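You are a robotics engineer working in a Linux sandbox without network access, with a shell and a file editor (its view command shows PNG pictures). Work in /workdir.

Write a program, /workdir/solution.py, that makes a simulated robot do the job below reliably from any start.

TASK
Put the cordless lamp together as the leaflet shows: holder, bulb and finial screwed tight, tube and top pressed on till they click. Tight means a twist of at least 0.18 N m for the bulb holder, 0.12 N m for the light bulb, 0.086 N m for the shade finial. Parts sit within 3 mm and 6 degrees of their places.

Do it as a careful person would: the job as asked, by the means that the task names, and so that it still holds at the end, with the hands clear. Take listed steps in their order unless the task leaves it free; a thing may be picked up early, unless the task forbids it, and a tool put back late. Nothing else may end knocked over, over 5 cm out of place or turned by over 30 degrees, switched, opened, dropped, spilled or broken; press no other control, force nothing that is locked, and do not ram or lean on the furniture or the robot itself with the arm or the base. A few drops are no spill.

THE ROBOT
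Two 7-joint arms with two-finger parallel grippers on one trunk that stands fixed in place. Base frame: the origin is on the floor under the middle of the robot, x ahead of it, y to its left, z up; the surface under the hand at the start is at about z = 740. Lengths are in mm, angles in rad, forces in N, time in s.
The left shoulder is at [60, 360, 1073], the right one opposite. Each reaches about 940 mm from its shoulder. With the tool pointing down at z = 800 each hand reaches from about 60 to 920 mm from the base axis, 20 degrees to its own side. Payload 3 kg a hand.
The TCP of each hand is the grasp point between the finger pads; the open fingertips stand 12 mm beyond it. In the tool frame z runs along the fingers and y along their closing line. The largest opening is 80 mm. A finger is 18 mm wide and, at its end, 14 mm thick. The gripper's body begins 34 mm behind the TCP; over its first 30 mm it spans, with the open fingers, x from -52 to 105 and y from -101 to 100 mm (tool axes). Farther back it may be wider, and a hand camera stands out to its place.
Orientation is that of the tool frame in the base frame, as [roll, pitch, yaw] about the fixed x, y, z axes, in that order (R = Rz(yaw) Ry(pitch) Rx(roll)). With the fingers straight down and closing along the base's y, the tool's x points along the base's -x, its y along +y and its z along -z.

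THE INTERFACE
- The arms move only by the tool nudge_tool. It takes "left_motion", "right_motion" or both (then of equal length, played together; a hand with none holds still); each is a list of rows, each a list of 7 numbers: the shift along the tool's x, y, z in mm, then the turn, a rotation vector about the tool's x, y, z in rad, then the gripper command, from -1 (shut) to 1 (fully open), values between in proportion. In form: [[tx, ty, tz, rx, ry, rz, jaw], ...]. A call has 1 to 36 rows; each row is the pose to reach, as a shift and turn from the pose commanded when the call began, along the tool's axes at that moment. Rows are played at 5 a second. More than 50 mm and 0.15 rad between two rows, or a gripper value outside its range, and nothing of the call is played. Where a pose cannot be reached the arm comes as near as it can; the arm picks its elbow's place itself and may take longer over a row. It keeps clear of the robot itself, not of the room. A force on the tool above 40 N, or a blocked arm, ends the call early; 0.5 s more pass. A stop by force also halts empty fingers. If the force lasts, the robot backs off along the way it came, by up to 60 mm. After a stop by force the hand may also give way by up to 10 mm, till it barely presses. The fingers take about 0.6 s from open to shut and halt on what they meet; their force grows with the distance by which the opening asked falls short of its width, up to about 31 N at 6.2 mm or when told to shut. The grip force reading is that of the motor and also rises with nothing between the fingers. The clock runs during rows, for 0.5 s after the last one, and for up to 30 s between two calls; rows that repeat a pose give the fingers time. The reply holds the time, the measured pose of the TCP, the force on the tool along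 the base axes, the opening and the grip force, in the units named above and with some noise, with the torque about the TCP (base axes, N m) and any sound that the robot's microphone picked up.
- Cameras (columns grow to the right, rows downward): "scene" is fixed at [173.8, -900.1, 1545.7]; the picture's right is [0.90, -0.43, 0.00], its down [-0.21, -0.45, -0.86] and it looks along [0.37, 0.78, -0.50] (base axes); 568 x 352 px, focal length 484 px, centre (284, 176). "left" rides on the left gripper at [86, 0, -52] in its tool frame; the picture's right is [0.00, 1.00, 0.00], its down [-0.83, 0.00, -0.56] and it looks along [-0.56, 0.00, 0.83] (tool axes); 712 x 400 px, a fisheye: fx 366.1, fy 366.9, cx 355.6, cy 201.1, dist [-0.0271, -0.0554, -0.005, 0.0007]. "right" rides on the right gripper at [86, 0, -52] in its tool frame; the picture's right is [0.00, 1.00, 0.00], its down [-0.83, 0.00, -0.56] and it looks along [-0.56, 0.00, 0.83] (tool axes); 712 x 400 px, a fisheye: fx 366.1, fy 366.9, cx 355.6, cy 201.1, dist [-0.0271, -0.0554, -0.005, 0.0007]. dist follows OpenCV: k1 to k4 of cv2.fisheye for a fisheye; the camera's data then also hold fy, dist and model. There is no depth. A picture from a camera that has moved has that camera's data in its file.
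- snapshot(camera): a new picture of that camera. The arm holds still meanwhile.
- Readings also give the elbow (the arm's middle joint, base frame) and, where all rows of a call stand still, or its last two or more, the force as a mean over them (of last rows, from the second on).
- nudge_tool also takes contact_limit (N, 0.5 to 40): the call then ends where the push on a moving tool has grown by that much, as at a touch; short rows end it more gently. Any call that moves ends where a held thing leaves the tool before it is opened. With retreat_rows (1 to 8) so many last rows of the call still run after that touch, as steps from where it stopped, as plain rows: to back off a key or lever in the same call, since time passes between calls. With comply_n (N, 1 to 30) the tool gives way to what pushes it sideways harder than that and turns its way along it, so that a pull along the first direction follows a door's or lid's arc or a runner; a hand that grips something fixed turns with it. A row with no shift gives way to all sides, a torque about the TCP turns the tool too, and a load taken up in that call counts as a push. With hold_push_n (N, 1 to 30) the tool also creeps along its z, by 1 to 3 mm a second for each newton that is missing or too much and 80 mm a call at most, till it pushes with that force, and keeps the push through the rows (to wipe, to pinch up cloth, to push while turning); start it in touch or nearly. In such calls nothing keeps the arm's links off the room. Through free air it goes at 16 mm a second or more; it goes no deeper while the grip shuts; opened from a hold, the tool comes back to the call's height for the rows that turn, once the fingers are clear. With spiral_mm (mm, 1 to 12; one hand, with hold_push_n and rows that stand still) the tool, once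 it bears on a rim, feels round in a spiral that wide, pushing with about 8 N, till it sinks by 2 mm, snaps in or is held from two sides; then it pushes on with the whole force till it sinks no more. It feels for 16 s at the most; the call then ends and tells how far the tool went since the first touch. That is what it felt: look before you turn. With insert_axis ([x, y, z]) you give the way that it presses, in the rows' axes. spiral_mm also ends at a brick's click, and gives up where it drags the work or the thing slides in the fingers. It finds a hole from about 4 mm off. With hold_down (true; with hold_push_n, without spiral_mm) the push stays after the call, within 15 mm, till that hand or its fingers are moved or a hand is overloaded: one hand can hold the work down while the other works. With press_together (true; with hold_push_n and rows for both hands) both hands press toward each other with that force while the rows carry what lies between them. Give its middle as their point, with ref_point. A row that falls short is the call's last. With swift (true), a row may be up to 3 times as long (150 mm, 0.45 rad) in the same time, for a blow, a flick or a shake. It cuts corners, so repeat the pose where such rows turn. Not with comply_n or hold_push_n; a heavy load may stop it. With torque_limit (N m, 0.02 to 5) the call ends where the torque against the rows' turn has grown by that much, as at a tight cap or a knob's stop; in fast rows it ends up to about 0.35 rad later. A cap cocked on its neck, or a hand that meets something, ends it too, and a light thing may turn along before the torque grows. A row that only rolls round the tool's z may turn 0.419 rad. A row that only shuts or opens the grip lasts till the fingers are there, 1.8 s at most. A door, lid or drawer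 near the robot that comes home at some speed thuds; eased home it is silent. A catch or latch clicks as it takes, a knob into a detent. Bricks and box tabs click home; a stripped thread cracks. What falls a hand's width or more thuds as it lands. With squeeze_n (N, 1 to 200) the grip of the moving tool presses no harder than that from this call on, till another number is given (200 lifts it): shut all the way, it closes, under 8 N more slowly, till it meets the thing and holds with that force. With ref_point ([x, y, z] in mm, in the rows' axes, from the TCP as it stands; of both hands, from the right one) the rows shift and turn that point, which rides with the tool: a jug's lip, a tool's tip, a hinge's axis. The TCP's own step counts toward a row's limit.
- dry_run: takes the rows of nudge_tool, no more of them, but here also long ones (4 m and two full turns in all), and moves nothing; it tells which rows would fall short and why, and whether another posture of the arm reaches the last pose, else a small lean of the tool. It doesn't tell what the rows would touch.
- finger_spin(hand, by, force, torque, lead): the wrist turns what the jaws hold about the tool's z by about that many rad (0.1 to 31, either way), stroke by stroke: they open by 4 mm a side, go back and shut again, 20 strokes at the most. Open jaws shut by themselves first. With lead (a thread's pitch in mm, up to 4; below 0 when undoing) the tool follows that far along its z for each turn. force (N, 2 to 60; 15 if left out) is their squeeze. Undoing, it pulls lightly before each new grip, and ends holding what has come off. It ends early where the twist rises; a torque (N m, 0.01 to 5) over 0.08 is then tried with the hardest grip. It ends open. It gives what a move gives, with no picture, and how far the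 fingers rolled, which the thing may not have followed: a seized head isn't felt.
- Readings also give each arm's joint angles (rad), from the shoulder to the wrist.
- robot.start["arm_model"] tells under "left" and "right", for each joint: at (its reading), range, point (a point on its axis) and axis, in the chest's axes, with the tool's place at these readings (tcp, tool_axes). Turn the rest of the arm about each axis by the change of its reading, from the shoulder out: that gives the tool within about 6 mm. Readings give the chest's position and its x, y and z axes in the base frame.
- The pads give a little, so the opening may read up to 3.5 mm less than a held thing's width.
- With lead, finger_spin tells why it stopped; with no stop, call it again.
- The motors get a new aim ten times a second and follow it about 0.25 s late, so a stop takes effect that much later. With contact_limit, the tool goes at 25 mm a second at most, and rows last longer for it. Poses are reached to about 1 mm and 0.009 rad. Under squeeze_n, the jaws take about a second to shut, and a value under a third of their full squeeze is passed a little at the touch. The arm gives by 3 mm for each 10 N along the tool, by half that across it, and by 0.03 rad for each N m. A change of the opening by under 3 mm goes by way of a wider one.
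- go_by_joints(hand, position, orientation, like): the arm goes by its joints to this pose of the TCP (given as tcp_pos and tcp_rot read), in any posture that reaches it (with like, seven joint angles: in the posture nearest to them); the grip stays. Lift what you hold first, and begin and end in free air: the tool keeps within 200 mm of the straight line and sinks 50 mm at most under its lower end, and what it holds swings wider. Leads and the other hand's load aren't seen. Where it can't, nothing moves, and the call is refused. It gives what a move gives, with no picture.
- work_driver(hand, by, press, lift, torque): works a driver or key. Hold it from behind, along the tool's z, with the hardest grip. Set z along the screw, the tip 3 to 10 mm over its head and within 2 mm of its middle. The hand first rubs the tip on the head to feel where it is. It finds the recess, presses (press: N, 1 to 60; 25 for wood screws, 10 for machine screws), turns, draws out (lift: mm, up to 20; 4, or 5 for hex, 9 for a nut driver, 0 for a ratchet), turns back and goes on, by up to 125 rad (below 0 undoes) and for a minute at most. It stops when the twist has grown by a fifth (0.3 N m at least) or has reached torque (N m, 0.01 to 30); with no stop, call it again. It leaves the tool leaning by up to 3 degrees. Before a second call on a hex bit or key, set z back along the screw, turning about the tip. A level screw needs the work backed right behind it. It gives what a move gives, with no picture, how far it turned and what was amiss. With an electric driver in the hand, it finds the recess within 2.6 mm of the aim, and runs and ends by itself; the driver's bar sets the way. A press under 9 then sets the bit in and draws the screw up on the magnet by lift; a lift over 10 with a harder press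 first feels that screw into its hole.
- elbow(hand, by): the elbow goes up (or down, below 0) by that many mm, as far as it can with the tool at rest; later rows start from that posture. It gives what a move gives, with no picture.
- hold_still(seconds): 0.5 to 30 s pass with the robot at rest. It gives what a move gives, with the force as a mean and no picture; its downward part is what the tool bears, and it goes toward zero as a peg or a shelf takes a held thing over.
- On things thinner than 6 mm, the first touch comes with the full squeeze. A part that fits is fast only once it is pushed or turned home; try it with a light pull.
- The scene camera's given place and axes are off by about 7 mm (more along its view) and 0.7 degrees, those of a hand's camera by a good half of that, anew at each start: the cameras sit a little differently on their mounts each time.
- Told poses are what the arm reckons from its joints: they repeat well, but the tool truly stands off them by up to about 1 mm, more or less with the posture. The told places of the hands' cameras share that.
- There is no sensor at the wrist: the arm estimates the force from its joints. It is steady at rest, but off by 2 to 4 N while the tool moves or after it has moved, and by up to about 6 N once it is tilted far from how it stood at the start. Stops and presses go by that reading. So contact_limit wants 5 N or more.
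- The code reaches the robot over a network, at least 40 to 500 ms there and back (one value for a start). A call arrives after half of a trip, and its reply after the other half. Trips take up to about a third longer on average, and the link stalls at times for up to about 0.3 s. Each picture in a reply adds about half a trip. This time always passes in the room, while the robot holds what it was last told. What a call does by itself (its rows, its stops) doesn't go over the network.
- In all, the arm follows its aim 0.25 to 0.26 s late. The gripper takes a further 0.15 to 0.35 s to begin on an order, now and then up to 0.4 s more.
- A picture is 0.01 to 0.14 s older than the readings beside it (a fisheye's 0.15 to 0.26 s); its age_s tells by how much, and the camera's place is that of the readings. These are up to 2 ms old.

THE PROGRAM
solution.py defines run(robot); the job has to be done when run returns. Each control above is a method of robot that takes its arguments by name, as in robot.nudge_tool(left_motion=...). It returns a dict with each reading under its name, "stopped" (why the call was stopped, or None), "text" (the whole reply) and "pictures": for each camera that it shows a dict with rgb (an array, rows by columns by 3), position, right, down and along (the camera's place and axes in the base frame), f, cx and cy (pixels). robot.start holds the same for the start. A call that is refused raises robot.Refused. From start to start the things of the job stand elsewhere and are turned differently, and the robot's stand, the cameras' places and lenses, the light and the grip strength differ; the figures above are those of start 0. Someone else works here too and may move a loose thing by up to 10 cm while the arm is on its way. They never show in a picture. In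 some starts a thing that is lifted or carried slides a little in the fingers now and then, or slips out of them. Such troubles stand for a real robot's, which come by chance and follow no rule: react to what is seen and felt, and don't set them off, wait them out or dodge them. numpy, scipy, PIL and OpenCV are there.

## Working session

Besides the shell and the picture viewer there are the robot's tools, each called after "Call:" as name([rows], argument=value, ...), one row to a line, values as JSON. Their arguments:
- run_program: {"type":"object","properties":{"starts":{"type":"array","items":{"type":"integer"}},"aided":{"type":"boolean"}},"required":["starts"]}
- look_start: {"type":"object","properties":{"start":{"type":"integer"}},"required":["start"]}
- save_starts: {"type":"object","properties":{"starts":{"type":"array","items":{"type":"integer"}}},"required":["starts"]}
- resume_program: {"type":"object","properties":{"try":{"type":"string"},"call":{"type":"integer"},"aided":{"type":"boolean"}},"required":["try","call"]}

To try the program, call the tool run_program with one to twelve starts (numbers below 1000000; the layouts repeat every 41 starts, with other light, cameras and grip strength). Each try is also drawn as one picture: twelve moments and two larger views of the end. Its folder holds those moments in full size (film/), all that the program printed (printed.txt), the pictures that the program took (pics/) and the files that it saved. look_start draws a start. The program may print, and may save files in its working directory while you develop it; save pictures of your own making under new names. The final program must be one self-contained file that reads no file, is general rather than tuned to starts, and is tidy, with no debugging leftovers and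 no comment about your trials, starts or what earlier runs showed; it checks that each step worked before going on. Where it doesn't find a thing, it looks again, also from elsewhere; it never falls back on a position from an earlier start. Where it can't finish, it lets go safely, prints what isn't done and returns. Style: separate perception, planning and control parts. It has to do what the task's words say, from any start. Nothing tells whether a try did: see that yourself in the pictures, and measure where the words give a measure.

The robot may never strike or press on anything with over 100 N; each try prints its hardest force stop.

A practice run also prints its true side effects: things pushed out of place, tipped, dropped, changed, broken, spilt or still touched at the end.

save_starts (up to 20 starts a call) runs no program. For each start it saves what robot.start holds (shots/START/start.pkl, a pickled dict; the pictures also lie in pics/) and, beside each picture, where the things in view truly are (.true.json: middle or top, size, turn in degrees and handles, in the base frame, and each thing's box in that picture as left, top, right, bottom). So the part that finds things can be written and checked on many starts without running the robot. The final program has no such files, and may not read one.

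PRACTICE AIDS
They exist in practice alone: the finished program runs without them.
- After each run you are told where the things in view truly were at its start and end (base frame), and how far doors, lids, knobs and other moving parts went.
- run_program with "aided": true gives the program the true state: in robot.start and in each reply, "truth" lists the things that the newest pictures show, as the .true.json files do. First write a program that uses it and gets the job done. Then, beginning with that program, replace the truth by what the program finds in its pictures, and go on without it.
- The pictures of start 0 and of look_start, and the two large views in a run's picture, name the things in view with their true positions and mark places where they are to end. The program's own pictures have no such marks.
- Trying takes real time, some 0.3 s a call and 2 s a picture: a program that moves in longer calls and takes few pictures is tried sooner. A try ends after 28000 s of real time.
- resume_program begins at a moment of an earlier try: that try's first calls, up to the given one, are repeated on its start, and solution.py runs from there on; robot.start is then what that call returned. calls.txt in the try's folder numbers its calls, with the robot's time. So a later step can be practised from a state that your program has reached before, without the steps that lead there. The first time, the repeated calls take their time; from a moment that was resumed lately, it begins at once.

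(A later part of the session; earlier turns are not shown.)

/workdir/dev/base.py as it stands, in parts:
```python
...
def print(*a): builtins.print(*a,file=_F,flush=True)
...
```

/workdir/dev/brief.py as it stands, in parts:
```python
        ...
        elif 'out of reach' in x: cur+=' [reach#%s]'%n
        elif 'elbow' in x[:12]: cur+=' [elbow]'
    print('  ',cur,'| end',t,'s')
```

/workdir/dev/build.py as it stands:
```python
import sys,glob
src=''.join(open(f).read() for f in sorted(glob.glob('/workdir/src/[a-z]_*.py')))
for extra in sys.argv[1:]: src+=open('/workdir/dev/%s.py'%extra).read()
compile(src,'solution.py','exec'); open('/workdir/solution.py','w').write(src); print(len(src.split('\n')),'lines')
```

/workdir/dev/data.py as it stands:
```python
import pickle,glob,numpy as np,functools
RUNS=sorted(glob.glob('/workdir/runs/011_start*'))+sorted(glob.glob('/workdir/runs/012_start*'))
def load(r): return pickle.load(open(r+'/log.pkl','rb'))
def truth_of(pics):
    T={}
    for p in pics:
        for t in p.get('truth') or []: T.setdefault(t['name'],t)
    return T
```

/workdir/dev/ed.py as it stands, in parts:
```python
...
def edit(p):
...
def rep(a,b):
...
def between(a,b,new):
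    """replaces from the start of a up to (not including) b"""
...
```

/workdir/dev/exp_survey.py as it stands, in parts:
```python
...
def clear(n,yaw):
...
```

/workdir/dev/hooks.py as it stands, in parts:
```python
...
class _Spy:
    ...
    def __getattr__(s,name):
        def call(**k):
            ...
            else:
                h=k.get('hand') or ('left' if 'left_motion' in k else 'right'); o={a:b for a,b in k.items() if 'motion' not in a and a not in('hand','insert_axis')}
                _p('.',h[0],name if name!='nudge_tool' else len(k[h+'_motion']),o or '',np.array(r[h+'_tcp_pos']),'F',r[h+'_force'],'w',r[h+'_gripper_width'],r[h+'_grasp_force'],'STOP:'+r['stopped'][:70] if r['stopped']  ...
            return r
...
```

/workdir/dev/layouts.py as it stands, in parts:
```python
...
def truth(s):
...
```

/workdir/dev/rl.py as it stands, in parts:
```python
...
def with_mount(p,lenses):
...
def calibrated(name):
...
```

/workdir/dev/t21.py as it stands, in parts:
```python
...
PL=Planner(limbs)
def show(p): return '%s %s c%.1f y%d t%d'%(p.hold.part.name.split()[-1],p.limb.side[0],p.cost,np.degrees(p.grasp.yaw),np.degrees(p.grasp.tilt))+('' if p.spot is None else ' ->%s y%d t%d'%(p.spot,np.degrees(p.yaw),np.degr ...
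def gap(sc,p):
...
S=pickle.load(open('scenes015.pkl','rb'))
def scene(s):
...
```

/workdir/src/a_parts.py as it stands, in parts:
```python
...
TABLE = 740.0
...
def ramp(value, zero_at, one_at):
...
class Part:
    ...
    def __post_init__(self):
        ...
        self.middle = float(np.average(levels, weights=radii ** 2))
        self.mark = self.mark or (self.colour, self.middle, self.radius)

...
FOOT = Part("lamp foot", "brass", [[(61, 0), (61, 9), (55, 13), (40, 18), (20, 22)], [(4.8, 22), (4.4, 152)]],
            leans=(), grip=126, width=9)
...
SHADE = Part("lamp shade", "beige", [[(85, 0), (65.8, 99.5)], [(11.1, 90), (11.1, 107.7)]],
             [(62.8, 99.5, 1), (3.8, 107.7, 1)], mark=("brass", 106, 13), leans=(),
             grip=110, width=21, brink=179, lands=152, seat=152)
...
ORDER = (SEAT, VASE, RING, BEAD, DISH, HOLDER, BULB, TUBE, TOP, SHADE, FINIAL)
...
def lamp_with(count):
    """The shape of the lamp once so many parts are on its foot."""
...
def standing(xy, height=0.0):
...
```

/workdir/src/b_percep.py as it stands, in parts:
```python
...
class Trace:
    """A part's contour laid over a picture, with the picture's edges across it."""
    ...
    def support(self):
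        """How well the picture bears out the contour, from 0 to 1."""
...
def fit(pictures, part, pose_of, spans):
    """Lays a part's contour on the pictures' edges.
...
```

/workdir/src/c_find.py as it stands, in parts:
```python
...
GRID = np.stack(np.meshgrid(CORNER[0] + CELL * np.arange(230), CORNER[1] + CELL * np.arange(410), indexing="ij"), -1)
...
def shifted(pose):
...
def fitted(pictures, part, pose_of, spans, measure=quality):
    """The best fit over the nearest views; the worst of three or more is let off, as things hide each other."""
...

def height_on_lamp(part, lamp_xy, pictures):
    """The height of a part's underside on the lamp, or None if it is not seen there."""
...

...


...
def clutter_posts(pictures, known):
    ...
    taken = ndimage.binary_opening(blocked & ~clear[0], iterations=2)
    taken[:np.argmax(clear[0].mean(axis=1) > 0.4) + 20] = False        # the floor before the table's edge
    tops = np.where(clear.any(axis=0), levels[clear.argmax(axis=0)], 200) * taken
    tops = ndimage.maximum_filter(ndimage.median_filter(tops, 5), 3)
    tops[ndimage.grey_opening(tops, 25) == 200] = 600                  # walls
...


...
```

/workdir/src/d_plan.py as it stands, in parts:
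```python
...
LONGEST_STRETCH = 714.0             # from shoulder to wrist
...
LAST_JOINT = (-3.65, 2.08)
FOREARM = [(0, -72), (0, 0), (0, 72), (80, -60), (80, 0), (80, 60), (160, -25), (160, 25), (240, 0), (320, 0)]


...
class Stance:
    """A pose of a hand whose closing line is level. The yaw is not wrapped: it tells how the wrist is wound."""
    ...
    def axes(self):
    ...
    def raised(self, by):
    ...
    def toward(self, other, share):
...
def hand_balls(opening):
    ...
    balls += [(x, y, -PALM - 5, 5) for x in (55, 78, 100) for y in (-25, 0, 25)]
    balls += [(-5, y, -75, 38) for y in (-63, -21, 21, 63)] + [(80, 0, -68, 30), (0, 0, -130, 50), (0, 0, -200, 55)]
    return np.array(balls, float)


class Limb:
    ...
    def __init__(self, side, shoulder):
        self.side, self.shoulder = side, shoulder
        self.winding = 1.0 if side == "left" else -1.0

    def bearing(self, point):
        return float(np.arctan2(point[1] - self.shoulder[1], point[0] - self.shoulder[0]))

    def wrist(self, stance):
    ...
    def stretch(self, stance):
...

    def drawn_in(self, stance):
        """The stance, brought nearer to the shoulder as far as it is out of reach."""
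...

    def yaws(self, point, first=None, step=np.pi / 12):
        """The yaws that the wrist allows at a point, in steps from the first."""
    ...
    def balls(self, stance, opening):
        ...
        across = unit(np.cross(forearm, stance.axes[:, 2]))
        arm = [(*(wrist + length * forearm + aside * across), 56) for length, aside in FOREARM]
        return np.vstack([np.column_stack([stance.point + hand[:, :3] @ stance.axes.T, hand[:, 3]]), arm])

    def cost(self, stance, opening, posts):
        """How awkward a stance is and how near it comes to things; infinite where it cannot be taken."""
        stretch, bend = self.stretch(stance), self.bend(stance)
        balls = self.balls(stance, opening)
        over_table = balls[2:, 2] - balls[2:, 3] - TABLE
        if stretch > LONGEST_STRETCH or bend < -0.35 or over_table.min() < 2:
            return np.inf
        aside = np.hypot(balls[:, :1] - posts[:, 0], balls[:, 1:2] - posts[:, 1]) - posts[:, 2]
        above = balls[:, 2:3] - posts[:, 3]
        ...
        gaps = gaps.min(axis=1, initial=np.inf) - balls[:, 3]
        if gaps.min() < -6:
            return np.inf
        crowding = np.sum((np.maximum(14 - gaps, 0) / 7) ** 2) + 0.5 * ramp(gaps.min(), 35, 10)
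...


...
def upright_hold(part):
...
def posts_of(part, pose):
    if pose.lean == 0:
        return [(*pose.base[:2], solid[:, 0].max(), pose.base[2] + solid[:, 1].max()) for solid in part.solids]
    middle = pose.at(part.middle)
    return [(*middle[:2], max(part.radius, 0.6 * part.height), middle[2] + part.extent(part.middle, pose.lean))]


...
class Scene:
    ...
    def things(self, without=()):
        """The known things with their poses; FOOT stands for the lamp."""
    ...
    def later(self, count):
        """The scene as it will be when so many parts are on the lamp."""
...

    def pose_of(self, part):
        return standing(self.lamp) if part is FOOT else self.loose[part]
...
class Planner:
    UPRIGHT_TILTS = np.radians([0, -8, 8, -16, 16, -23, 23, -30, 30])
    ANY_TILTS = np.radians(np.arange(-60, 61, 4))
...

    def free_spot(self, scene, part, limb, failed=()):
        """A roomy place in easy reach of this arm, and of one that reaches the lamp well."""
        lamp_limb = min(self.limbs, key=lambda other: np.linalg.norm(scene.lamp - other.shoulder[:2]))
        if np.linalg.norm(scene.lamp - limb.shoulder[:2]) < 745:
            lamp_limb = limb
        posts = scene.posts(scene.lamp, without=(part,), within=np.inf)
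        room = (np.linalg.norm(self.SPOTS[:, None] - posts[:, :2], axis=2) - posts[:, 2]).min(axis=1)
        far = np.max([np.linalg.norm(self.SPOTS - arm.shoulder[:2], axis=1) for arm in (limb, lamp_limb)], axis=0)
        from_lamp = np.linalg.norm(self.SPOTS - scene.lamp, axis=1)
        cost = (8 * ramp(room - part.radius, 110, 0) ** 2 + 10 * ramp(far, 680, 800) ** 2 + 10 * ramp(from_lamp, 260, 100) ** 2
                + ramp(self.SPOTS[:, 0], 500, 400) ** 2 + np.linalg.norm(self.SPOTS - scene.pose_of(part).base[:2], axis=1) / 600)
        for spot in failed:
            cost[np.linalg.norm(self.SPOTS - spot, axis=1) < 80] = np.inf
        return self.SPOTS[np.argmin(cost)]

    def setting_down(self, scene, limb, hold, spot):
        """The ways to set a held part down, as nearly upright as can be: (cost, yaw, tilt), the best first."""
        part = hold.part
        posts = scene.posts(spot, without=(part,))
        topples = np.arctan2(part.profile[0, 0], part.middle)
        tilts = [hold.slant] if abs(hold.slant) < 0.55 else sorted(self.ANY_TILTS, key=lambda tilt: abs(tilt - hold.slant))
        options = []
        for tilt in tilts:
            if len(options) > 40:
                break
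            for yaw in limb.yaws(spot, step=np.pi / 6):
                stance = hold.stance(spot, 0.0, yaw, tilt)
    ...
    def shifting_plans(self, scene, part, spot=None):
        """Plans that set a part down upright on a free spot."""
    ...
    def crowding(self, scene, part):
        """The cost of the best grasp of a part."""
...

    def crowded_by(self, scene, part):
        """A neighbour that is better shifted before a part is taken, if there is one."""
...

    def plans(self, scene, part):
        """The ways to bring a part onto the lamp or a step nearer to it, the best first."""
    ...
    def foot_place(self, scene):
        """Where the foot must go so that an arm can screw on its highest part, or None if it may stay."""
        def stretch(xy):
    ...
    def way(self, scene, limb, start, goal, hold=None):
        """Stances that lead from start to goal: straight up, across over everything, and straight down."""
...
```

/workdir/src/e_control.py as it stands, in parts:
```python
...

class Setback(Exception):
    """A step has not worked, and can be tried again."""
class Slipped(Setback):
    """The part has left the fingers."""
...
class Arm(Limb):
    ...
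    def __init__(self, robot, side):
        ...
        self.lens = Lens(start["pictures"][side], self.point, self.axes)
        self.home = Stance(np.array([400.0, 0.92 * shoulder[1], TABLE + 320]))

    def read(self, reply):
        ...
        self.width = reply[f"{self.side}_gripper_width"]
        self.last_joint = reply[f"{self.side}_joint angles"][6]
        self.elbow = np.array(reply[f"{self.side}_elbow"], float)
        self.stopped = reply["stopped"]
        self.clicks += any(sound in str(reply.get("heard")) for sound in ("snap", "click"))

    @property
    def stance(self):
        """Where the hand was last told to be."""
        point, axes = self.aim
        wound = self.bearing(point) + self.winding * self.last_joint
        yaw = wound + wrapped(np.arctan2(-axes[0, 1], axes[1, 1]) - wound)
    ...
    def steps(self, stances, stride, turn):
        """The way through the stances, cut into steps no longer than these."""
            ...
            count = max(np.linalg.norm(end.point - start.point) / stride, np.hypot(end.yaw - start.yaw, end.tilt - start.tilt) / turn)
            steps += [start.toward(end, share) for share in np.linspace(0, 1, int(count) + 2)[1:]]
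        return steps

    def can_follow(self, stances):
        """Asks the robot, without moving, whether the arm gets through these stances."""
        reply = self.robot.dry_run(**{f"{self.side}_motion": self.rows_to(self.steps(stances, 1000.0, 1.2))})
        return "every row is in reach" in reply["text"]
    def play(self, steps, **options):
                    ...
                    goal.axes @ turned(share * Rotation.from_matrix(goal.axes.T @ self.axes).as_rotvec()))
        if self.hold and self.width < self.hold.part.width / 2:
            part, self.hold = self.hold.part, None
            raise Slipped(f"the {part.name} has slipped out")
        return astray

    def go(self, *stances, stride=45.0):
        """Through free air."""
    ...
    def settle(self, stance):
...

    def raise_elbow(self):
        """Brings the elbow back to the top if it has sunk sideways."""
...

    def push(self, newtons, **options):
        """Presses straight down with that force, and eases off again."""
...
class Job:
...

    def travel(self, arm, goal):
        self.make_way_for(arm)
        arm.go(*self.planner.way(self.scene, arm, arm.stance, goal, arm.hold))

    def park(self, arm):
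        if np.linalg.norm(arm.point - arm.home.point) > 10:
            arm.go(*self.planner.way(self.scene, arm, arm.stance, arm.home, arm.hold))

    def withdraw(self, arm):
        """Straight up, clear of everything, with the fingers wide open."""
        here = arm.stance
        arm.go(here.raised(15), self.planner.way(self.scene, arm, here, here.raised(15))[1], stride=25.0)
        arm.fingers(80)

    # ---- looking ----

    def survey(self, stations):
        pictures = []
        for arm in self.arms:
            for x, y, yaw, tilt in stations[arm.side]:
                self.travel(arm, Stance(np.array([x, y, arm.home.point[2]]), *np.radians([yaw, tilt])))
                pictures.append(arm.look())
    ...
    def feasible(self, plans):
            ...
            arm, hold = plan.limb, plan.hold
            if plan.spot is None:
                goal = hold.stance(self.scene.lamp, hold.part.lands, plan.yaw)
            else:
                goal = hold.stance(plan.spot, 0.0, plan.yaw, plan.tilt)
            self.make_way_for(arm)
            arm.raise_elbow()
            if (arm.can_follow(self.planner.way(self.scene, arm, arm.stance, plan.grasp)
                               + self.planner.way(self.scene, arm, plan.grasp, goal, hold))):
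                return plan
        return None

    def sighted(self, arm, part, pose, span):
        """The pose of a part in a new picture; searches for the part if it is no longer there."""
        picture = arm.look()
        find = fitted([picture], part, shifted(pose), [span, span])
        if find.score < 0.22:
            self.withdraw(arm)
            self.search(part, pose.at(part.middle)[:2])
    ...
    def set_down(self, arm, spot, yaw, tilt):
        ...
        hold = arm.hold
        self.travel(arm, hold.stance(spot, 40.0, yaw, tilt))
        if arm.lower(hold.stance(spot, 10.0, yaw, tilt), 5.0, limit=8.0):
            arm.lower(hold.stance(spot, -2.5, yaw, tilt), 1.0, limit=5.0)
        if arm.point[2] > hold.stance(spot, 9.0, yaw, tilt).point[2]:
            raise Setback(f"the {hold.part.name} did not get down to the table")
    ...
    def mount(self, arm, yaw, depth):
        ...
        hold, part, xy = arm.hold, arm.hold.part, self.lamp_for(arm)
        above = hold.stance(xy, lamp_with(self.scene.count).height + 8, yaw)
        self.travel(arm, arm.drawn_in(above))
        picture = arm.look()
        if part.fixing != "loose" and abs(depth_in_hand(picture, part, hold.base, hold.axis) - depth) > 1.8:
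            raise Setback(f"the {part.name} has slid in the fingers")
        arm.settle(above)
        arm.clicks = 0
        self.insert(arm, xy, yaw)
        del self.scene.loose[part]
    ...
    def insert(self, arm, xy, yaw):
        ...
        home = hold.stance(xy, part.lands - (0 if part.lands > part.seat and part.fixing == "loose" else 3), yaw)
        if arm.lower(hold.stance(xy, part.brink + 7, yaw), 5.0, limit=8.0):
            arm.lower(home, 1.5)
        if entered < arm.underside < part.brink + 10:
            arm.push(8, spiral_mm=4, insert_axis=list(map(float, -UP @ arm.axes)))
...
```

View /workdir/dev/lay.png

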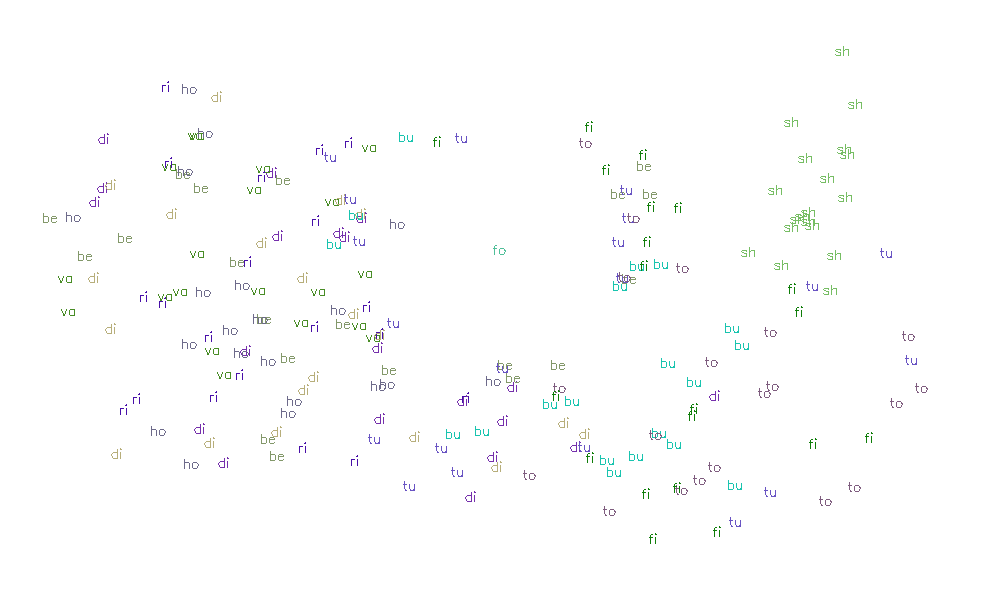

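```bash
cd /workdir/dev && cat ed.py && cp -r ../src ../src_015 && cat > e1.py <<'E'
from ed import *
edit('src/c_find.py')
rep('''    taken[:np.argmax(clear[0].mean(axis=1) > 0.4) + 20] = False        # the floor before the table's edge
''','''    taken[:np.argmax(clear[0].mean(axis=1) > 0.4) + 20] = False        # the floor before the table's edge
    taken &= GRID[..., 0] > 410                                        # the robot's own shadow
''')
edit('src/d_plan.py')
rep('''FOREARM = [(0, -72), (0, 0), (0, 72), (80, -60), (80, 0), (80, 60), (160, -25), (160, 25), (240, 0), (320, 0)]
''','''FOREARM = np.array([(length, share * aside) for length, aside in ((0, 72), (45, 68), (90, 56), (135, 36))
                    for share in (-1, -0.5, 0, 0.5, 1)] + [(length, 0) for length in (180, 225, 270, 320)])
HOMES = {"left": np.array([400.0, 330.0, TABLE + 320]), "right": np.array([360.0, -480.0, TABLE + 320])}
''')
rep('''    balls += [(-5, y, -75, 38) for y in (-63, -21, 21, 63)] + [(80, 0, -68, 30), (0, 0, -130, 50), (0, 0, -200, 55)]
''','''    balls += [(-5, y, -75, 38) for y in (-63, -21, 21, 63)] + [(80, 0, -68, 30), (58, 0, -120, 34)]
    balls += [(0, 0, z, 54) for z in range(-115, -240, -30)]
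''')
rep('''        self.winding = 1.0 if side == "left" else -1.0
''','''        self.winding = 1.0 if side == "left" else -1.0
        self.home = Stance(HOMES[side])
        x, y, _ = HOMES["right" if side == "left" else "left"]
        self.other_hand = np.array([x - 40, y, 150.0, np.inf])      # a post round it where it is parked
''')
rep('''        arm = [(*(wrist + length * forearm + aside * across), 56) for length, aside in FOREARM]
        return np.vstack([np.column_stack([stance.point + hand[:, :3] @ stance.axes.T, hand[:, 3]]), arm])
''','''        centres = np.vstack([stance.point + hand[:, :3] @ stance.axes.T, wrist + FOREARM @ [forearm, across]])
        return np.column_stack([centres, np.r_[hand[:, 3], np.full(len(FOREARM), 56.0)]])
''')
rep('''        stretch, bend = self.stretch(stance), self.bend(stance)
        balls = self.balls(stance, opening)
        over_table = balls[2:, 2] - balls[2:, 3] - TABLE
        if stretch > LONGEST_STRETCH or bend < -0.35 or over_table.min() < 2:
            return np.inf
''','''        stretch = self.stretch(stance)
        if stretch > LONGEST_STRETCH:
            return np.inf
        bend, balls, posts = self.bend(stance), self.balls(stance, opening), np.vstack([posts, self.other_hand])
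        if bend < -0.35 or np.min(balls[2:, 2] - balls[2:, 3]) < TABLE + 2:
            return np.inf
''')
rep("        if gaps.min() < -6:\n","        if gaps.min() < 0:\n")
rep("np.radians([0, -8, 8, -16, 16, -23, 23, -30, 30])","np.radians([0, -8, 8, -16, 16, -23, 23, -30, 30, -37, 37, -44, 44])")
rep("abs(hold.slant) < 0.55 else","abs(hold.slant) < 0.8 else")
between('''    def free_spot(self''','''    def setting_down(self''','''    def free_spot(self, scene, part, limb, failed=()):
        """A new and roomy place in easy reach of this arm, and of one that reaches the lamp well."""
        lamp_limb = min(self.limbs, key=lambda other: np.linalg.norm(scene.lamp - other.shoulder[:2]))
        if np.linalg.norm(scene.lamp - limb.shoulder[:2]) < 745:
            lamp_limb = limb
        pose = scene.pose_of(part)
        posts = np.vstack([scene.posts(scene.lamp, without=(part,), within=np.inf), limb.other_hand, lamp_limb.other_hand])
        room = (np.linalg.norm(self.SPOTS[:, None] - posts[:, :2], axis=2) - posts[:, 2]).min(axis=1)
        far = np.max([np.linalg.norm(self.SPOTS - arm.shoulder[:2], axis=1) for arm in (limb, lamp_limb)], axis=0)
        from_lamp, from_part = (np.linalg.norm(self.SPOTS - xy, axis=1) for xy in (scene.lamp, pose.base[:2]))
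        cost = (8 * ramp(room - part.radius, 110, 0) ** 2 + 10 * ramp(far, 680, 800) ** 2 + 10 * ramp(from_lamp, 260, 100) ** 2
                + ramp(self.SPOTS[:, 0], 500, 400) ** 2 + from_part / 600)
        cost[room < part.radius + 15] = np.inf
        for spot in failed:
            cost[np.linalg.norm(self.SPOTS - spot, axis=1) < 80] = np.inf
        best = np.inf, self.SPOTS[np.argmin(cost)]
        for index in np.argsort(cost)[:40]:
            if cost[index] < best[0]:
                spot = self.SPOTS[index]
                near, hold = scene.posts(spot, without=(part,)), upright_hold(part)
                retaking = min(lamp_limb.cost(hold.stance(spot, 0.0, yaw), hold.opening, near)
                               for yaw in lamp_limb.yaws(spot, step=np.pi / 6))
                best = min(best, (cost[index] + retaking, spot), key=lambda option: option[0])
        return best[1]

''')
between('''    def crowded_by(self''','''    def plans(self''','''    def effort(self, scene, part):
        """The cost of getting hold of a part, and the neighbour that is best shifted for that, if any."""
        best = self.crowding(scene, part), None
        if best[0] > 2 * self.DETOUR:
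            for other, pose in scene.loose.items():
                if other is not part and np.linalg.norm(pose.base - scene.loose[part].base) < 260 + other.radius:
                    cost = self.crowding(scene.without(other), part) + self.DETOUR
                    if cost < best[0]:
                        best = min(best, (cost + self.crowding(scene, other), other), key=lambda option: option[0])
        return best

    def in_the_way(self, scene, part):
        """A part that is better shifted first: it crowds this one, or the growing lamp would crowd it."""
        for other, pose in scene.loose.items():
            if other is not part and np.linalg.norm(pose.base[:2] - scene.lamp) < 300:
                in_its_turn = self.effort(scene.later(ORDER.index(other)), other)[0]
                if in_its_turn > 2 * self.DETOUR:
                    now, neighbour = self.effort(scene, other)
                    if now + self.DETOUR < in_its_turn and now + 0.5 < self.effort(scene.later(scene.count + 1), other)[0]:
                        return neighbour or other
        return self.effort(scene, part)[1]

''')
rep('''    def pose_of(self, part):''','''    def without(self, part):
        return replace(self, loose={other: pose for other, pose in self.loose.items() if other is not part})

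    def pose_of(self, part):''')
edit('src/e_control.py')
rep('''        self.home = Stance(np.array([400.0, 0.92 * shoulder[1], TABLE + 320]))
''','')
E
python3 e1.py && cat > sim.py <<'E'
from t21 import *
import sys
LAY=pickle.load(open('layouts.pkl','rb'))
REL={p:np.array([np.array(T[p.name]['centre'][:2])-T['lamp foot']['centre'][:2] for T in LAY.values()]) for p in ORDER}
def base_scene(s):
    sc=scene(s); sc.clutter=sc.clutter[sc.clutter[:,0]>410]; return sc
def free(sc,p,xy,g=23):
    if xy[0]<385 or min(np.linalg.norm(xy-l.shoulder[:2]) for l in limbs)>880: return False
    po=np.vstack([sc.clutter,*(posts_of(*t) for t in sc.things((p,)))])
    return (np.linalg.norm(po[:,:2]-xy,axis=1)-po[:,2]-p.radius).min()>g
def random_scene(seed):
    rs=np.random.RandomState(seed); sc=base_scene(rs.randint(12)); sc.loose={}
    for p in (SHADE,)+tuple(q for q in ORDER if q is not SHADE):
        while True:
            xy=sc.lamp+REL[p][rs.randint(20)]+rs.randn(2)*18
            if free(sc,p,xy): sc.loose[p]=standing(xy); break
    return sc
def real_scene(k):
    T=LAY[k]; f=np.array(T['lamp foot']['centre'][:2])
    s=k if k<12 else min(range(12),key=lambda s:abs(S[s][0][0]-f[0])*3+abs(S[s][0][1]-f[1]))
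    sc=base_scene(s); d=f-sc.lamp; sc.clutter=sc.clutter+[*d,0,0]; sc.lamp=f
    sc.loose={p:standing(T[p.name]['centre']) for p in ORDER}
    return sc
def play(sc,rs=None):
    t0=time.time(); out=[]; worst=0; n=0
    fp=PL.foot_place(sc)
    if fp is not None: sc.lamp=fp
    moved=None if rs is None else ORDER[rs.randint(11)]
    for part in ORDER:
        if part is moved:
            for _ in range(200):
                a=rs.rand()*6.28; xy=sc.loose[part].base[:2]+rs.uniform(50,100)*np.array([np.cos(a),np.sin(a)])
                if free(sc,part,xy,15): sc.loose[part]=standing(xy); break
        for k in range(7):
            o=PL.in_the_way(sc,part)
            pl=(o and PL.shifting_plans(sc,o)) or PL.plans(sc,part)
            if not pl: out.append('NOPLAN %s %s'%(part.name,sc.loose[part].base[:2]-sc.lamp)); worst=99; break
            p=pl[0]; worst=max(worst,p.cost)
            if p.cost>6 or p.spot is not None: out.append(('[%s] '%part.name.split()[-1] if o else '')+show(p)+gap(sc,p))
            if p.spot is None: break
            n+=1; sc.loose[p.hold.part]=standing(p.spot)
        else: out.append('LOOP'); worst=99
        del sc.loose[part]; sc.count+=1
    return worst,n,time.time()-t0,out
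if __name__=='__main__':
    a,b=map(int,sys.argv[1:3])
    for k in range(a,b):
        sc=real_scene(k) if k<20 else random_scene(k)
        lamp=sc.lamp.round()
        w,n,t,out=play(sc,None if k<20 else np.random.RandomState(k))
        print(k,lamp,'worst %.0f shifts %d %.0fs'%(w,n,t),' | '.join(out) if (k<20 or w>12) else '',flush=True)
E
(OMP_NUM_THREADS=1 python3 sim.py 0 10 > s1.txt & OMP_NUM_THREADS=1 python3 sim.py 10 20 > s2.txt; wait); cat s1.txt s2.txt | sed 's/\.\([] ]\)/\1/g'
```

```text
s=path=None
def edit(p):
    global s,path
    path='/workdir/'+p; s=open(path).read()
def rep(a,b):
    global s
    assert s.count(a)==1,(s.count(a),a)
    s=s.replace(a,b); open(path,'w').write(s)
def between(a,b,new):
    """replaces from the start of a up to (not including) b"""
    global s
    assert s.count(a)==1,(s.count(a),a)
    i=s.index(a); j=len(s) if b is None else s.index(b,i+len(a))
    s=s[:i]+new+s[j:]; open(path,'w').write(s)
0 [778 150] worst 5 shifts 3 15s [vase] tube l c3.0 y-5 t0 ->[480 160] y-25 t0 | top r c4.9 y130 t8 ->[ 480 -160] y25 t8 | shade r c5.1 y11 t-16 ->[ 480 -200] y-39 t-16
1 [778 -50] worst 3 shifts 1 10s holder l c3.0 y-8 t0 ->[560 100] y-27 t0
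2 [728 100] worst 20 shifts 3 13s [disc] tube r c3.1 y56 t0 ->[ 500 -160] y24 t0 | [disc] top r c19.8 y190 t29 ->[440   0] y43 t29 gap1(lamp,6) | finial r c7.6 y-7 t-23 ->[480  20] y-47 t-23 gap8(clutter,7)
3 [678   0] worst 2 shifts 0 12s 
4 [678 -50] worst 5 shifts 2 19s [bead] shade r c3.0 y2 t0 ->[ 420 -320] y6 t0 | top r c4.6 y47 t8 ->[ 740 -300] y5 t8 gap9(clutter,39)
5 [728 100] worst 4 shifts 2 15s [top] shade r c3.0 y15 t0 ->[ 480 -220] y18 t0 | top r c4.2 y-35 t0 ->[480  80] y76 t0
6 [678  50] worst 4 shifts 1 13s finial r c4.4 y81 t-8 ->[ 720 -200] y13 t-8
7 [678   0] worst 5 shifts 2 22s [shade] shade r c3.0 y10 t0 ->[ 680 -320] y3 t0 | [shade] finial r c5.2 y-10 t-8 ->[ 480 -240] y105 t-8
8 [678 150] worst 2 shifts 0 13s 
9 [728 -50] worst 7 shifts 1 13s [dish] tube r c7.5 y54 t-23 ->[500  60] y-16 t-23
10 [678  50] worst 11 shifts 1 23s finial r c10.6 y80 t-16 ->[ 720 -200] y-16 t-16 gap6(clutter,15)
11 [728 150] worst 15 shifts 1 13s [dish] finial l c15.2 y-155 t29 ->[460  20] y-70 t29 gap4(lamp,6)
12 [728 100] worst 8 shifts 4 16s [bulb] tube l c3.1 y-36 t0 ->[740 360] y0 t0 | bulb l c4.5 y-11 t-8 ->[580 320] y-34 t-8 | shade r c8.0 y7 t-29 ->[ 480 -180] y-66 t-29 | finial r c5.4 y100 t-8 ->[ 520 -140] y-34 t-8
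13 [678 -50] worst 1 shifts 0 12s 
14 [678 150] worst 1 shifts 0 10s 
15 [678  50] worst 1 shifts 0 12s 
16 [678   0] worst 5 shifts 1 11s finial r c4.6 y93 t-8 ->[ 680 -260] y9 t-8
17 [728 100] worst 2 shifts 0 11s 
18 [678  50] worst 3 shifts 1 16s [holder] tube l c3.0 y-35 t0 ->[600 300] y-6 t0
19 [728 -50] worst 8 shifts 1 12s [disc] finial l c7.9 y-24 t-23 ->[440   0] y46 t-23 gap9(lamp,45)
```

```bash
cd /workdir/dev && cat > e2.py <<'E'
from ed import *
edit('src/a_parts.py')
rep('''        self.mark = self.mark or''','''        tops = {levels[radii > radius - 5].max() + 0.5: radius for radius in np.arange(self.radius, 0, -5)[::-1]}
        self.terraces = [(radius, top) for top, radius in tops.items()]       # cylinders that together hold it
        self.mark = self.mark or''')
edit('src/d_plan.py')
rep('''        return [(*pose.base[:2], solid[:, 0].max(), pose.base[2] + solid[:, 1].max()) for solid in part.solids]
''','''        return [(*pose.base[:2], radius, pose.base[2] + top) for radius, top in part.terraces]
''')
E
python3 e2.py && python3 -c "
from core import *
for p in (FOOT,*ORDER,lamp_with(8),lamp_with(11)): print(p.name,np.array(p.terraces).round(1).tolist())
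"; (OMP_NUM_THREADS=1 python3 sim.py 0 45 > s1.txt & OMP_NUM_THREADS=1 python3 sim.py 45 85 > s2.txt; wait); cat s1.txt s2.txt | sed 's/\.\([] ]\)/\1/g' | awk '{ if ($0 ~ /worst ([89]|[1-9][0-9])/) print }'
```

```text
lamp foot [[6.0, 152.2], [26.0, 22.2], [31.0, 21.2], [36.0, 20.2], [41.0, 19.2], [46.0, 17.8], [51.0, 16.2], [56.0, 14.8], [61.0, 12.8]]
seat disc [[16.9, 13.2], [21.9, 12.2], [26.9, 11.2]]
pear vase [[17.2, 57.2], [22.2, 49.2], [27.2, 36.8]]
spacer ring [[16.4, 11.2]]
round bead [[14.8, 34.2], [19.8, 30.2]]
gallery dish [[28.9, 13.8]]
bulb holder [[13.5, 31.2]]
light bulb [[2.3, 61.2], [7.3, 60.8], [12.3, 58.8], [17.3, 54.8]]
opal tube [[25.0, 89.8]]
studded top [[5.6, 43.8], [25.6, 16.8]]
lamp shade [[15.0, 107.8], [70.0, 99.8], [75.0, 77.8], [80.0, 52.2], [85.0, 26.2]]
shade finial [[1.5, 27.8], [6.5, 27.2], [11.5, 22.8]]
lamp [[26.0, 231.8], [31.0, 151.8], [36.0, 20.2], [41.0, 19.2], [46.0, 17.8], [51.0, 16.2], [56.0, 14.8], [61.0, 12.8]]
lamp [[5.0, 287.8], [10.0, 284.8], [15.0, 277.2], [70.0, 251.8], [75.0, 229.8], [80.0, 204.2], [85.0, 178.2]]
2 [728 100] worst 13 shifts 3 17s [vase] tube r c3.1 y56 t0 ->[ 500 -160] y24 t0 | [dish] top r c12.9 y175 t29 ->[460 -20] y40 t29 gap7(lamp,7) | finial r c7.6 y-7 t-23 ->[480  20] y-47 t-23 gap8(clutter,7)
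7 [678   0] worst 8 shifts 1 14s [dish] finial r c7.7 y109 t16 ->[ 520 -360] y29 t16 gap7(shade,41)
11 [728 150] worst 13 shifts 1 13s [disc] finial l c12.7 y-155 t29 ->[460  20] y-70 t29 gap5(lamp,62)
12 [728 100] worst 8 shifts 4 16s [bulb] tube l c3.1 y-36 t0 ->[740 360] y0 t0 | bulb l c4.5 y-11 t-8 ->[580 320] y-34 t-8 | shade r c8.0 y7 t-29 ->[ 480 -180] y-66 t-29 | finial r c5.4 y100 t-8 ->[ 520 -140] y-34 t-8
24 [728  99] worst 10 shifts 1 9s 
30 [728 100] worst 9 shifts 2 10s 
34 [779 -50] worst 9 shifts 1 10s 
53 [729 -49] worst 12 shifts 2 10s 
60 [779 -50] worst 10 shifts 4 16s 
71 [729 151] worst 10 shifts 2 10s 
76 [779 -50] worst 9 shifts 4 19s 
78 [728 100] worst 12 shifts 3 16s 
83 [728  99] worst 8 shifts 1 11s 
```

```bash
cd /workdir/dev; wc -l s1.txt s2.txt; cat s1.txt s2.txt | grep -c "NOPLAN\|LOOP"; git -C .. status 2>/dev/null | head -3; diff <(cat ../src_015/*.py) <(cat ../src/*.py) | grep -c '^[<>]'; grep -n "terraces" ../src/*.py
```

```text
  45 s1.txt
  40 s2.txt
  85 total
0
89
../src/a_parts.py:73:        self.terraces = [(radius, top) for top, radius in tops.items()]       # cylinders that together hold it
../src/d_plan.py:171:        return [(*pose.base[:2], radius, pose.base[2] + top) for radius, top in part.terraces]
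```

```bash
cd /workdir/dev && cat > t26.py <<'E'
from rl import *
res={}
rs=np.random.RandomState(0)
for s in (0,3,4,6,8,9,10,11):
    L,lenses=calibrated('015_start%d'%s)
    for p in L:
        if p['tag']=='mount':
            q=with_mount(p,lenses); c=p['count']; T=q.truth.get('lamp foot')
            if not T: 
                T=[t for x in L if x['call']<p['call'] for t in (x.get('truth') or []) if t['name']=='lamp foot'][-1]
            xy=np.array(T['centre'][:2]); lamp=lamp_with(c)
            def sup(xy):
                r=fit([q],lamp,shifted(standing(xy)),[5,5]); 
                return (r[1][0].support(),np.linalg.norm(r[0])) if r else (0,0)
            a=rs.rand(4)*6.28
            res.setdefault(c,[]).append((*sup(xy),max(sup(xy+d*np.array([np.cos(b),np.sin(b)]))[0] for b,d in zip(a,(20,40,60,90)))))
for c,v in sorted(res.items()):
    v=np.array(v); print(ORDER[c].name,'support',v[:,0].round(2),'off',v[:,1].max().round(1),'false',v[:,2].max().round(2))
E
python3 t26.py
```

```text
seat disc support [0.4  0.42 0.46 0.46 0.44 0.5  0.41 0.45] off 2.5 false 0.16
pear vase support [0.44 0.43 0.55 0.43 0.5  0.44 0.43 0.46] off 3.0 false 0.18
spacer ring support [0.38 0.44 0.5  0.42 0.45 0.48 0.41 0.47] off 1.5 false 0.18
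round bead support [0.46 0.49 0.52 0.49 0.47 0.47 0.55 0.54] off 1.7 false 0.19
gallery dish support [0.34 0.35 0.35 0.39 0.39 0.3  0.36 0.38] off 1.4 false 0.16
bulb holder support [0.38 0.38 0.38 0.46 0.47 0.46 0.46 0.5 ] off 1.7 false 0.21
light bulb support [0.53 0.5  0.49 0.56 0.56 0.56 0.54 0.55] off 1.7 false 0.2
opal tube support [0.55 0.54 0.53 0.57 0.57 0.55 0.58 0.56] off 1.5 false 0.18
studded top support [0.46 0.47 0.47 0.49 0.47 0.47 0.49 0.48] off 1.6 false 0.17
lamp shade support [0.15 0.16 0.15 0.24 0.04 0.2  0.19 0.04] off 1.6 false 0.13
shade finial support [0.38 0.38 0.33 0.38 0.37 0.4  0.38] off 1.3 false 0.18
```

```bash
cd /workdir/dev && cat > e3.py <<'E'
from ed import *
edit('src/c_find.py')
rep('''def height_on_lamp(''','''def lamp_is_at(count, picture, xy):
    """Whether a picture in which a held part hides some of the lamp still shows it at that place."""
    return fitted([picture], lamp_with(count), shifted(standing(xy)), [5, 5], Trace.support).score > 0.2


def height_on_lamp(''')
edit('src/d_plan.py')
rep('''    def drawn_in(self, stance):''','''    def folded(self, stance):
        """Whether the upper arm leans back; on a straight way to such a stance the elbow swings out sideways."""
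        return np.linalg.norm((stance.point - self.shoulder)[:2]) < 520

    def posture(self, stance):
        """Roughly the joint angles for a stance with the elbow on top."""
        bearing = self.bearing(stance.point)
        return [-self.winding * bearing, 0.0, 0.0, 2.1, 0.0, 1.0, self.winding * float(stance.yaw - bearing)]

    def drawn_in(self, stance):''')
edit('src/e_control.py')
rep('''        self.last_joint = reply[f"{self.side}_joint angles"][6]
        self.elbow = np.array(reply[f"{self.side}_elbow"], float)
''','''        self.joints = reply[f"{self.side}_joint angles"]
''')
rep('''        self.clicks += any(sound in str(reply.get("heard")) for sound in ("snap", "click"))
''','''        self.clicks += any(sound in str(reply.get("heard")) for sound in ("snap", "click"))

    def check_hold(self):
        if self.hold and self.width < self.hold.part.width / 2:
            part, self.hold = self.hold.part, None
            raise Slipped(f"the {part.name} has slipped out")
''')
rep("self.winding * self.last_joint","self.winding * self.joints[6]")
rep('''            steps += [start.toward(end, share) for share in np.linspace(0, 1, int(count) + 2)[1:]]
''','''            steps += [self.drawn_in(start.toward(end, share)) for share in np.linspace(0, 1, int(count) + 2)[1:-1]] + [end]
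''')
rep('''        if self.hold and self.width < self.hold.part.width / 2:
            part, self.hold = self.hold.part, None
            raise Slipped(f"the {part.name} has slipped out")
        return astray
''','''        self.check_hold()
        return astray
''')
rep("self.steps(stances, 1000.0, 1.2)","self.steps(stances, 1000.0, 0.6)")
between('''    def raise_elbow(self):''','''    def push(self''','''    def swing_to(self, stance):
        """To a stance by the joints, so that the elbow ends on top; stays where it is if there is no such way."""
        with contextlib.suppress(self.robot.Refused):
            self.read(self.robot.go_by_joints(hand=self.side, position=stance.point.tolist(), like=self.posture(stance),
                                              orientation=Rotation.from_matrix(stance.axes).as_euler("xyz").tolist()))
            self.aim = self.point, self.axes
            self.check_hold()

''')
between('''    def travel(self, arm, goal):''','''    def withdraw(self''','''    def travel(self, arm, goal):
        self.make_way_for(arm)
        self.cross(arm, goal)

    def park(self, arm):
        if np.linalg.norm(arm.point - arm.home.point) > 10:
            self.cross(arm, arm.home)

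    def cross(self, arm, goal):
        """Over everything to a stance, with the elbow kept from wandering sideways."""
        up, over, goal = self.planner.way(self.scene, arm, arm.stance, goal, arm.hold)
        far = np.linalg.norm(over.point - up.point) > 120
        if (far and arm.folded(over)) or abs(arm.joints[2]) > 0.3:
            up, over = (arm.drawn_in(stance.raised(30)) for stance in (up, over))
            arm.go(up)
            arm.swing_to(over if arm.folded(over) else up)
            arm.go(over, goal)
        else:
            arm.go(up, over, goal)

''')
rep('''            arm.raise_elbow()
            if (arm.can_follow(self.planner.way(self.scene, arm, arm.stance, plan.grasp)
                               + self.planner.way(self.scene, arm, plan.grasp, goal, hold))):
''','''            if arm.can_follow(self.planner.way(self.scene, arm, arm.stance, plan.grasp)
                              + self.planner.way(self.scene, arm, plan.grasp, goal, hold)):
''')
rep('''        self.travel(arm, hold.stance(spot, 40.0, yaw, tilt))
''','''        self.travel(arm, hold.stance(spot, 20 + SLIDE, yaw, tilt))
''')
rep("hold.stance(spot, 9.0, yaw, tilt).point[2]:","hold.stance(spot, SLIDE, yaw, tilt).point[2]:")
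rep('''        above = hold.stance(xy, lamp_with(self.scene.count).height + 8, yaw)
        self.travel(arm, arm.drawn_in(above))
        picture = arm.look()
''','''        above = hold.stance(xy, lamp_with(self.scene.count).height + 8, yaw)
        self.travel(arm, arm.drawn_in(above.raised(SLIDE - 8)))
        picture = arm.look()
        if part.radius < FOOT.radius and not lamp_is_at(self.scene.count, picture, xy):
            self.forget_lamp()
            raise Setback("the lamp is not where it was")
''')
rep('''        arm.settle(above)
        arm.clicks = 0
''','''        arm.settle(arm.drawn_in(above.raised(SLIDE - 8)))
        arm.clicks = 0
''')
rep('''class Setback(Exception):''','''SLIDE = 22.0        # how much lower a part may hang after it has slid in the fingers


class Setback(Exception):''')
rep('''        try:
            try:
                if plan.spot is None:
                    self.mount(arm, plan.yaw, depth)
                else:
                    self.set_down(arm, plan.spot, plan.yaw, plan.tilt)
            except Setback:
                if arm.hold:
                    self.put_aside(arm)
                raise
        except Slipped:
            place = arm.point[:2]
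            self.withdraw(arm)
            if part is not FOOT:
                self.search(part, place)
            raise
''','''        with self.following_if_it_falls(arm, part):
            try:
                if plan.spot is None:
                    self.mount(arm, plan.yaw, depth)
                else:
                    self.set_down(arm, plan.spot, plan.yaw, plan.tilt)
            except Setback:
                if arm.hold:
                    self.put_aside(arm)
                raise

    @contextlib.contextmanager
    def following_if_it_falls(self, arm, part):
        """Searches for the part if it slips out meanwhile."""
        try:
            yield
        except Slipped:
            place = arm.point[:2]
            self.withdraw(arm)
            if part is not FOOT:
                self.search(part, place)
            raise
''')
E
python3 e3.py; cd ..; grep -n "def mount" -A22 src/e_control.py; grep "slipped out" -B6 runs/015_start*/out.txt | grep -v "^--" | cut -c1-200 | head -60
```

```text
483:    def mount(self, arm, yaw, depth):
484-        """Brings the held part over the lamp and puts it on."""
485-        hold, part, xy = arm.hold, arm.hold.part, self.lamp_for(arm)
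486-        above = hold.stance(xy, lamp_with(self.scene.count).height + 8, yaw)
487-        self.travel(arm, arm.drawn_in(above.raised(SLIDE - 8)))
488-        picture = arm.look()
489-        if part.radius < FOOT.radius and not lamp_is_at(self.scene.count, picture, xy):
490-            self.forget_lamp()
491-            raise Setback("the lamp is not where it was")
492-        if part.fixing != "loose" and abs(depth_in_hand(picture, part, hold.base, hold.axis) - depth) > 1.8:
493-            raise Setback(f"the {part.name} has slid in the fingers")
494-        arm.settle(arm.drawn_in(above.raised(SLIDE - 8)))
495-        arm.clicks = 0
496-        self.insert(arm, xy, yaw)
497-        del self.scene.loose[part]
498-        self.scene.count += 1
499-        self.fasten(arm, part)
500-
501-    def insert(self, arm, xy, yaw):
502-        """Lowers the held part until it is in its hole or over its pin."""
503-        hold, part = arm.hold, arm.hold.part
504-        entered = part.brink - min(8.0, 0.6 * (part.brink - part.lands))
505-        home = hold.stance(xy, part.lands - (0 if part.lands > part.seat and part.fixing == "loose" else 3), yaw)
runs/015_start0/out.txt- 662.0 #315        . l 1  [499.7 161.5 850.4] F [-1.3, -0.6, -2.9] w 20.7 31.2  
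runs/015_start0/out.txt- 662.0 #316        = depth_in_hand lamp shade [  0.    0.  110.4] [ 0.  0. -1.] -> -0.32 TRUTH [500.0, 161.0] z[740.0, 848.0] tilt0
runs/015_start0/out.txt- 662.0 #316      = take  -> -0.32 
runs/015_start0/out.txt- 662.0 #316      > mount left -0.28 -0.32
runs/015_start0/out.txt- 662.0 #316        = find_lamp 9 [2] [778.3 149.9] -> [778.3 149.8] TRUTH [778.0, 150.0] z[740.0, 892.0] tilt0
runs/015_start0/out.txt- 664.5 #317        . l 16  [ 500.2  160.4 1125.8] F [0.1, -0.5, -1.6] w 0.0 24.2 STOP:stopped in row 8 (left hand): the held thing left the tool; the comman 
runs/015_start0/out.txt: 664.5 #317        ! mount Slipped the lamp shade has slipped out
runs/015_start0/out.txt- 667.4 #319      . l 1  [ 499.5  161.3 1140.3] F [-0.9, -0.3, -1.7] w 79.9 0.1  
runs/015_start0/out.txt- 667.4 #319      > search lamp shade [500.2 160.4]
runs/015_start0/out.txt- 670.1 #320        . l 10  [ 484.9  222.1 1053.9] F [-1.3, 0.9, -2.4] w 79.9 0.0  
runs/015_start0/out.txt- 672.9 #322        . l 10  [ 441.7  187.3 1053.6] F [-1.0, 0.3, -1.4] w 79.9 0.1  
runs/015_start0/out.txt- 675.8 #324        . l 10  [ 443.3  131.8 1053. ] F [0.3, -0.6, -2.6] w 79.9 0.0  
runs/015_start0/out.txt- 675.8 #325        = find_anyhow lamp shade [3] -> lamp shade <[498.8 160.7 740. ] lean 0 head 0> 0.52 TRUTH [499.0, 161.0] z[740.0, 848.0] tilt0
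runs/015_start0/out.txt: 675.8 #325      ! carry_out Slipped the lamp shade has slipped out
runs/015_start0/out.txt: 675.8 #325    ! install Slipped the lamp shade has slipped out
runs/015_start2/out.txt-  71.0 #37        . l 1  [626.9 353.5 754.5] F [0.1, -0.2, 0.8] w 52.5 44.4  
runs/015_start2/out.txt-  71.0 #38        = depth_in_hand seat disc [ 0.2  0.  14.5] [ 0.  0. -1.] -> -0.28 TRUTH [627.0, 354.0] z[740.0, 753.0] tilt0
runs/015_start2/out.txt-  71.0 #38      = take  -> -0.28 
runs/015_start2/out.txt-  71.0 #38      > mount left -0.37 -0.28
runs/015_start2/out.txt-  71.0 #38        = find_lamp 0 [3] [728.2 100.1] -> [728.1  99.5] TRUTH [728.0, 100.0] z[740.0, 892.0] tilt0
runs/015_start2/out.txt-  74.1 #39        . l 13  [679.8 220.5 931.2] F [1.3, -1.8, 0.0] w 0.0 34.0 STOP:stopped in row 9 (left hand): the held thing left the tool; the comman 
runs/015_start2/out.txt:  74.1 #39        ! mount Slipped the seat disc has slipped out
runs/015_start2/out.txt-  86.5 #46        . l 10  [629.8 180.4 937.2] F [-0.3, 1.3, 0.0] w 80.1 0.0  
runs/015_start2/out.txt-  86.5 #47        = find_anyhow seat disc [3] -> seat disc <[622.5 399.1 753. ] lean 180 head 0> 0.61 TRUTH [624.0, 402.0] z[740.0, 753.0] tilt0
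runs/015_start2/out.txt-  91.1 #48        . l 15  [579.4 446.3 936.4] F [0.4, 0.1, 0.8] w 80.1 0.0  
runs/015_start2/out.txt-  94.4 #50        . l 10  [558.5 394.7 937. ] F [0.4, 0.9, -0.6] w 80.1 0.0  
runs/015_start2/out.txt-  97.6 #52        . l 10  [586.5 346.  937.1] F [-1.9, 2.0, -0.9] w 80.1 0.1  
runs/015_start2/out.txt-  97.6 #53        = find_anyhow seat disc [3] -> seat disc <[623.9 401.7 740. ] lean 0 head 0> 0.84 TRUTH [624.0, 402.0] z[740.0, 753.0] tilt0
runs/015_start2/out.txt:  97.6 #53      ! carry_out Slipped the seat disc has slipped out
runs/015_start2/out.txt:  97.6 #53    ! install Slipped the seat disc has slipped out
runs/015_start4/out.txt-  66.5 #37        . l 1  [755.3 178.  754.2] F [-0.3, -2.8, 1.1] w 52.8 35.0  
runs/015_start4/out.txt-  66.5 #38        = depth_in_hand seat disc [-0.6  0.  14.2] [ 0.  0. -1.] -> -0.00 TRUTH [756.0, 177.0] z[740.0, 753.0] tilt0
runs/015_start4/out.txt-  66.5 #38      = take  -> -0.00 
runs/015_start4/out.txt-  66.5 #38      > mount left -0.59 -0.00
runs/015_start4/out.txt-  66.5 #38        = find_lamp 0 [3] [678.1 -49.8] -> [678.1 -50. ] TRUTH [678.0, -50.0] z[740.0, 892.0] tilt0
runs/015_start4/out.txt-  68.8 #39        . l 14  [739.8 129.6 932.6] F [-0.4, -2.3, 0.6] w 0.0 27.1 STOP:stopped in row 7 (left hand): the held thing left the tool; the comman 
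runs/015_start4/out.txt:  68.8 #39        ! mount Slipped the seat disc has slipped out
runs/015_start4/out.txt-  71.5 #41      . l 1  [740.  133.  946.9] F [0.0, -0.2, -0.3] w 80.0 0.1  
runs/015_start4/out.txt-  71.5 #41      > search seat disc [739.8 129.6]
runs/015_start4/out.txt-  73.2 #42        . l 5  [718.7 191.1 936.8] F [-0.1, -1.6, 0.5] w 80.0 0.2  
runs/015_start4/out.txt-  76.1 #44        . l 10  [679.2 150.6 936.8] F [-1.4, -1.3, -0.1] w 80.0 0.2  
runs/015_start4/out.txt-  79.0 #46        . l 10  [686.3  95.2 937.3] F [-0.4, -1.8, 0.3] w 80.0 0.0  
runs/015_start4/out.txt-  79.0 #47        = find_anyhow seat disc [3] -> seat disc <[755.5 174.2 740. ] lean 0 head 0> 0.77 TRUTH [756.0, 174.0] z[740.0, 753.0] tilt0
runs/015_start4/out.txt:  79.0 #47      ! carry_out Slipped the seat disc has slipped out
runs/015_start4/out.txt:  79.0 #47    ! install Slipped the seat disc has slipped out
```

```bash
cd /workdir/dev && cat > e4.py <<'E'
from ed import *
edit('src/e_control.py')
rep('''        above = hold.stance(xy, lamp_with(self.scene.count).height + 8, yaw)
        self.travel(arm, arm.drawn_in(above.raised(SLIDE - 8)))
''','''        self.travel(arm, arm.drawn_in(hold.stance(xy, lamp_with(self.scene.count).height + SLIDE, yaw)))
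''')
rep('''        arm.settle(arm.drawn_in(above.raised(SLIDE - 8)))
''','')
rep('''        if arm.lower(hold.stance(xy, part.brink + 7, yaw), 5.0, limit=8.0):
            arm.lower(home, 1.5)
''','''        poised = hold.stance(xy, part.brink + 7, yaw)
        if arm.lower(poised, 5.0, limit=8.0):
            arm.settle(poised)
            arm.lower(home, 1.5)
''')
edit('dev/hooks.py')
rep('''r[h+'_grasp_force'],''','''r[h+'_grasp_force'],'j%.2f,%.2f,%.2f'%tuple(r[h+'_joint angles'][:3]),'e%d'%r[h+'_elbow'][1],''')
rep('''if 'motion' not in a and a not in('hand','insert_axis')}''','''if 'motion' not in a and a not in('hand','insert_axis','position','orientation','like')}''')
edit('dev/brief.py')
rep('''        elif 'elbow' in x[:12]: cur+=' [elbow]'
''','''        elif 'leant' in x: cur+=' [LEANT#%s]'%n
        elif 'pop' in x: cur+=' [POP#%s]'%n
        g=re.search(r'^\\. l .* j(\\S+),(\\S+),(\\S+) e(-?\\d+)',x)
        if g: emax=max(emax,int(g[4])); jmax=max(jmax,abs(float(g[3])))
        sw+='go_by_joints' in x
''')
rep("    cur=''\n    for","    cur=''; emax=jmax=sw=0\n    for")
rep("'| end',t,'s')","'| end',t,'s','elbow y',emax,'j3',jmax,'swings',sw)")
E
python3 e4.py; cd ..; python3 dev/build.py hooks
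```

```text
1730 lines
```

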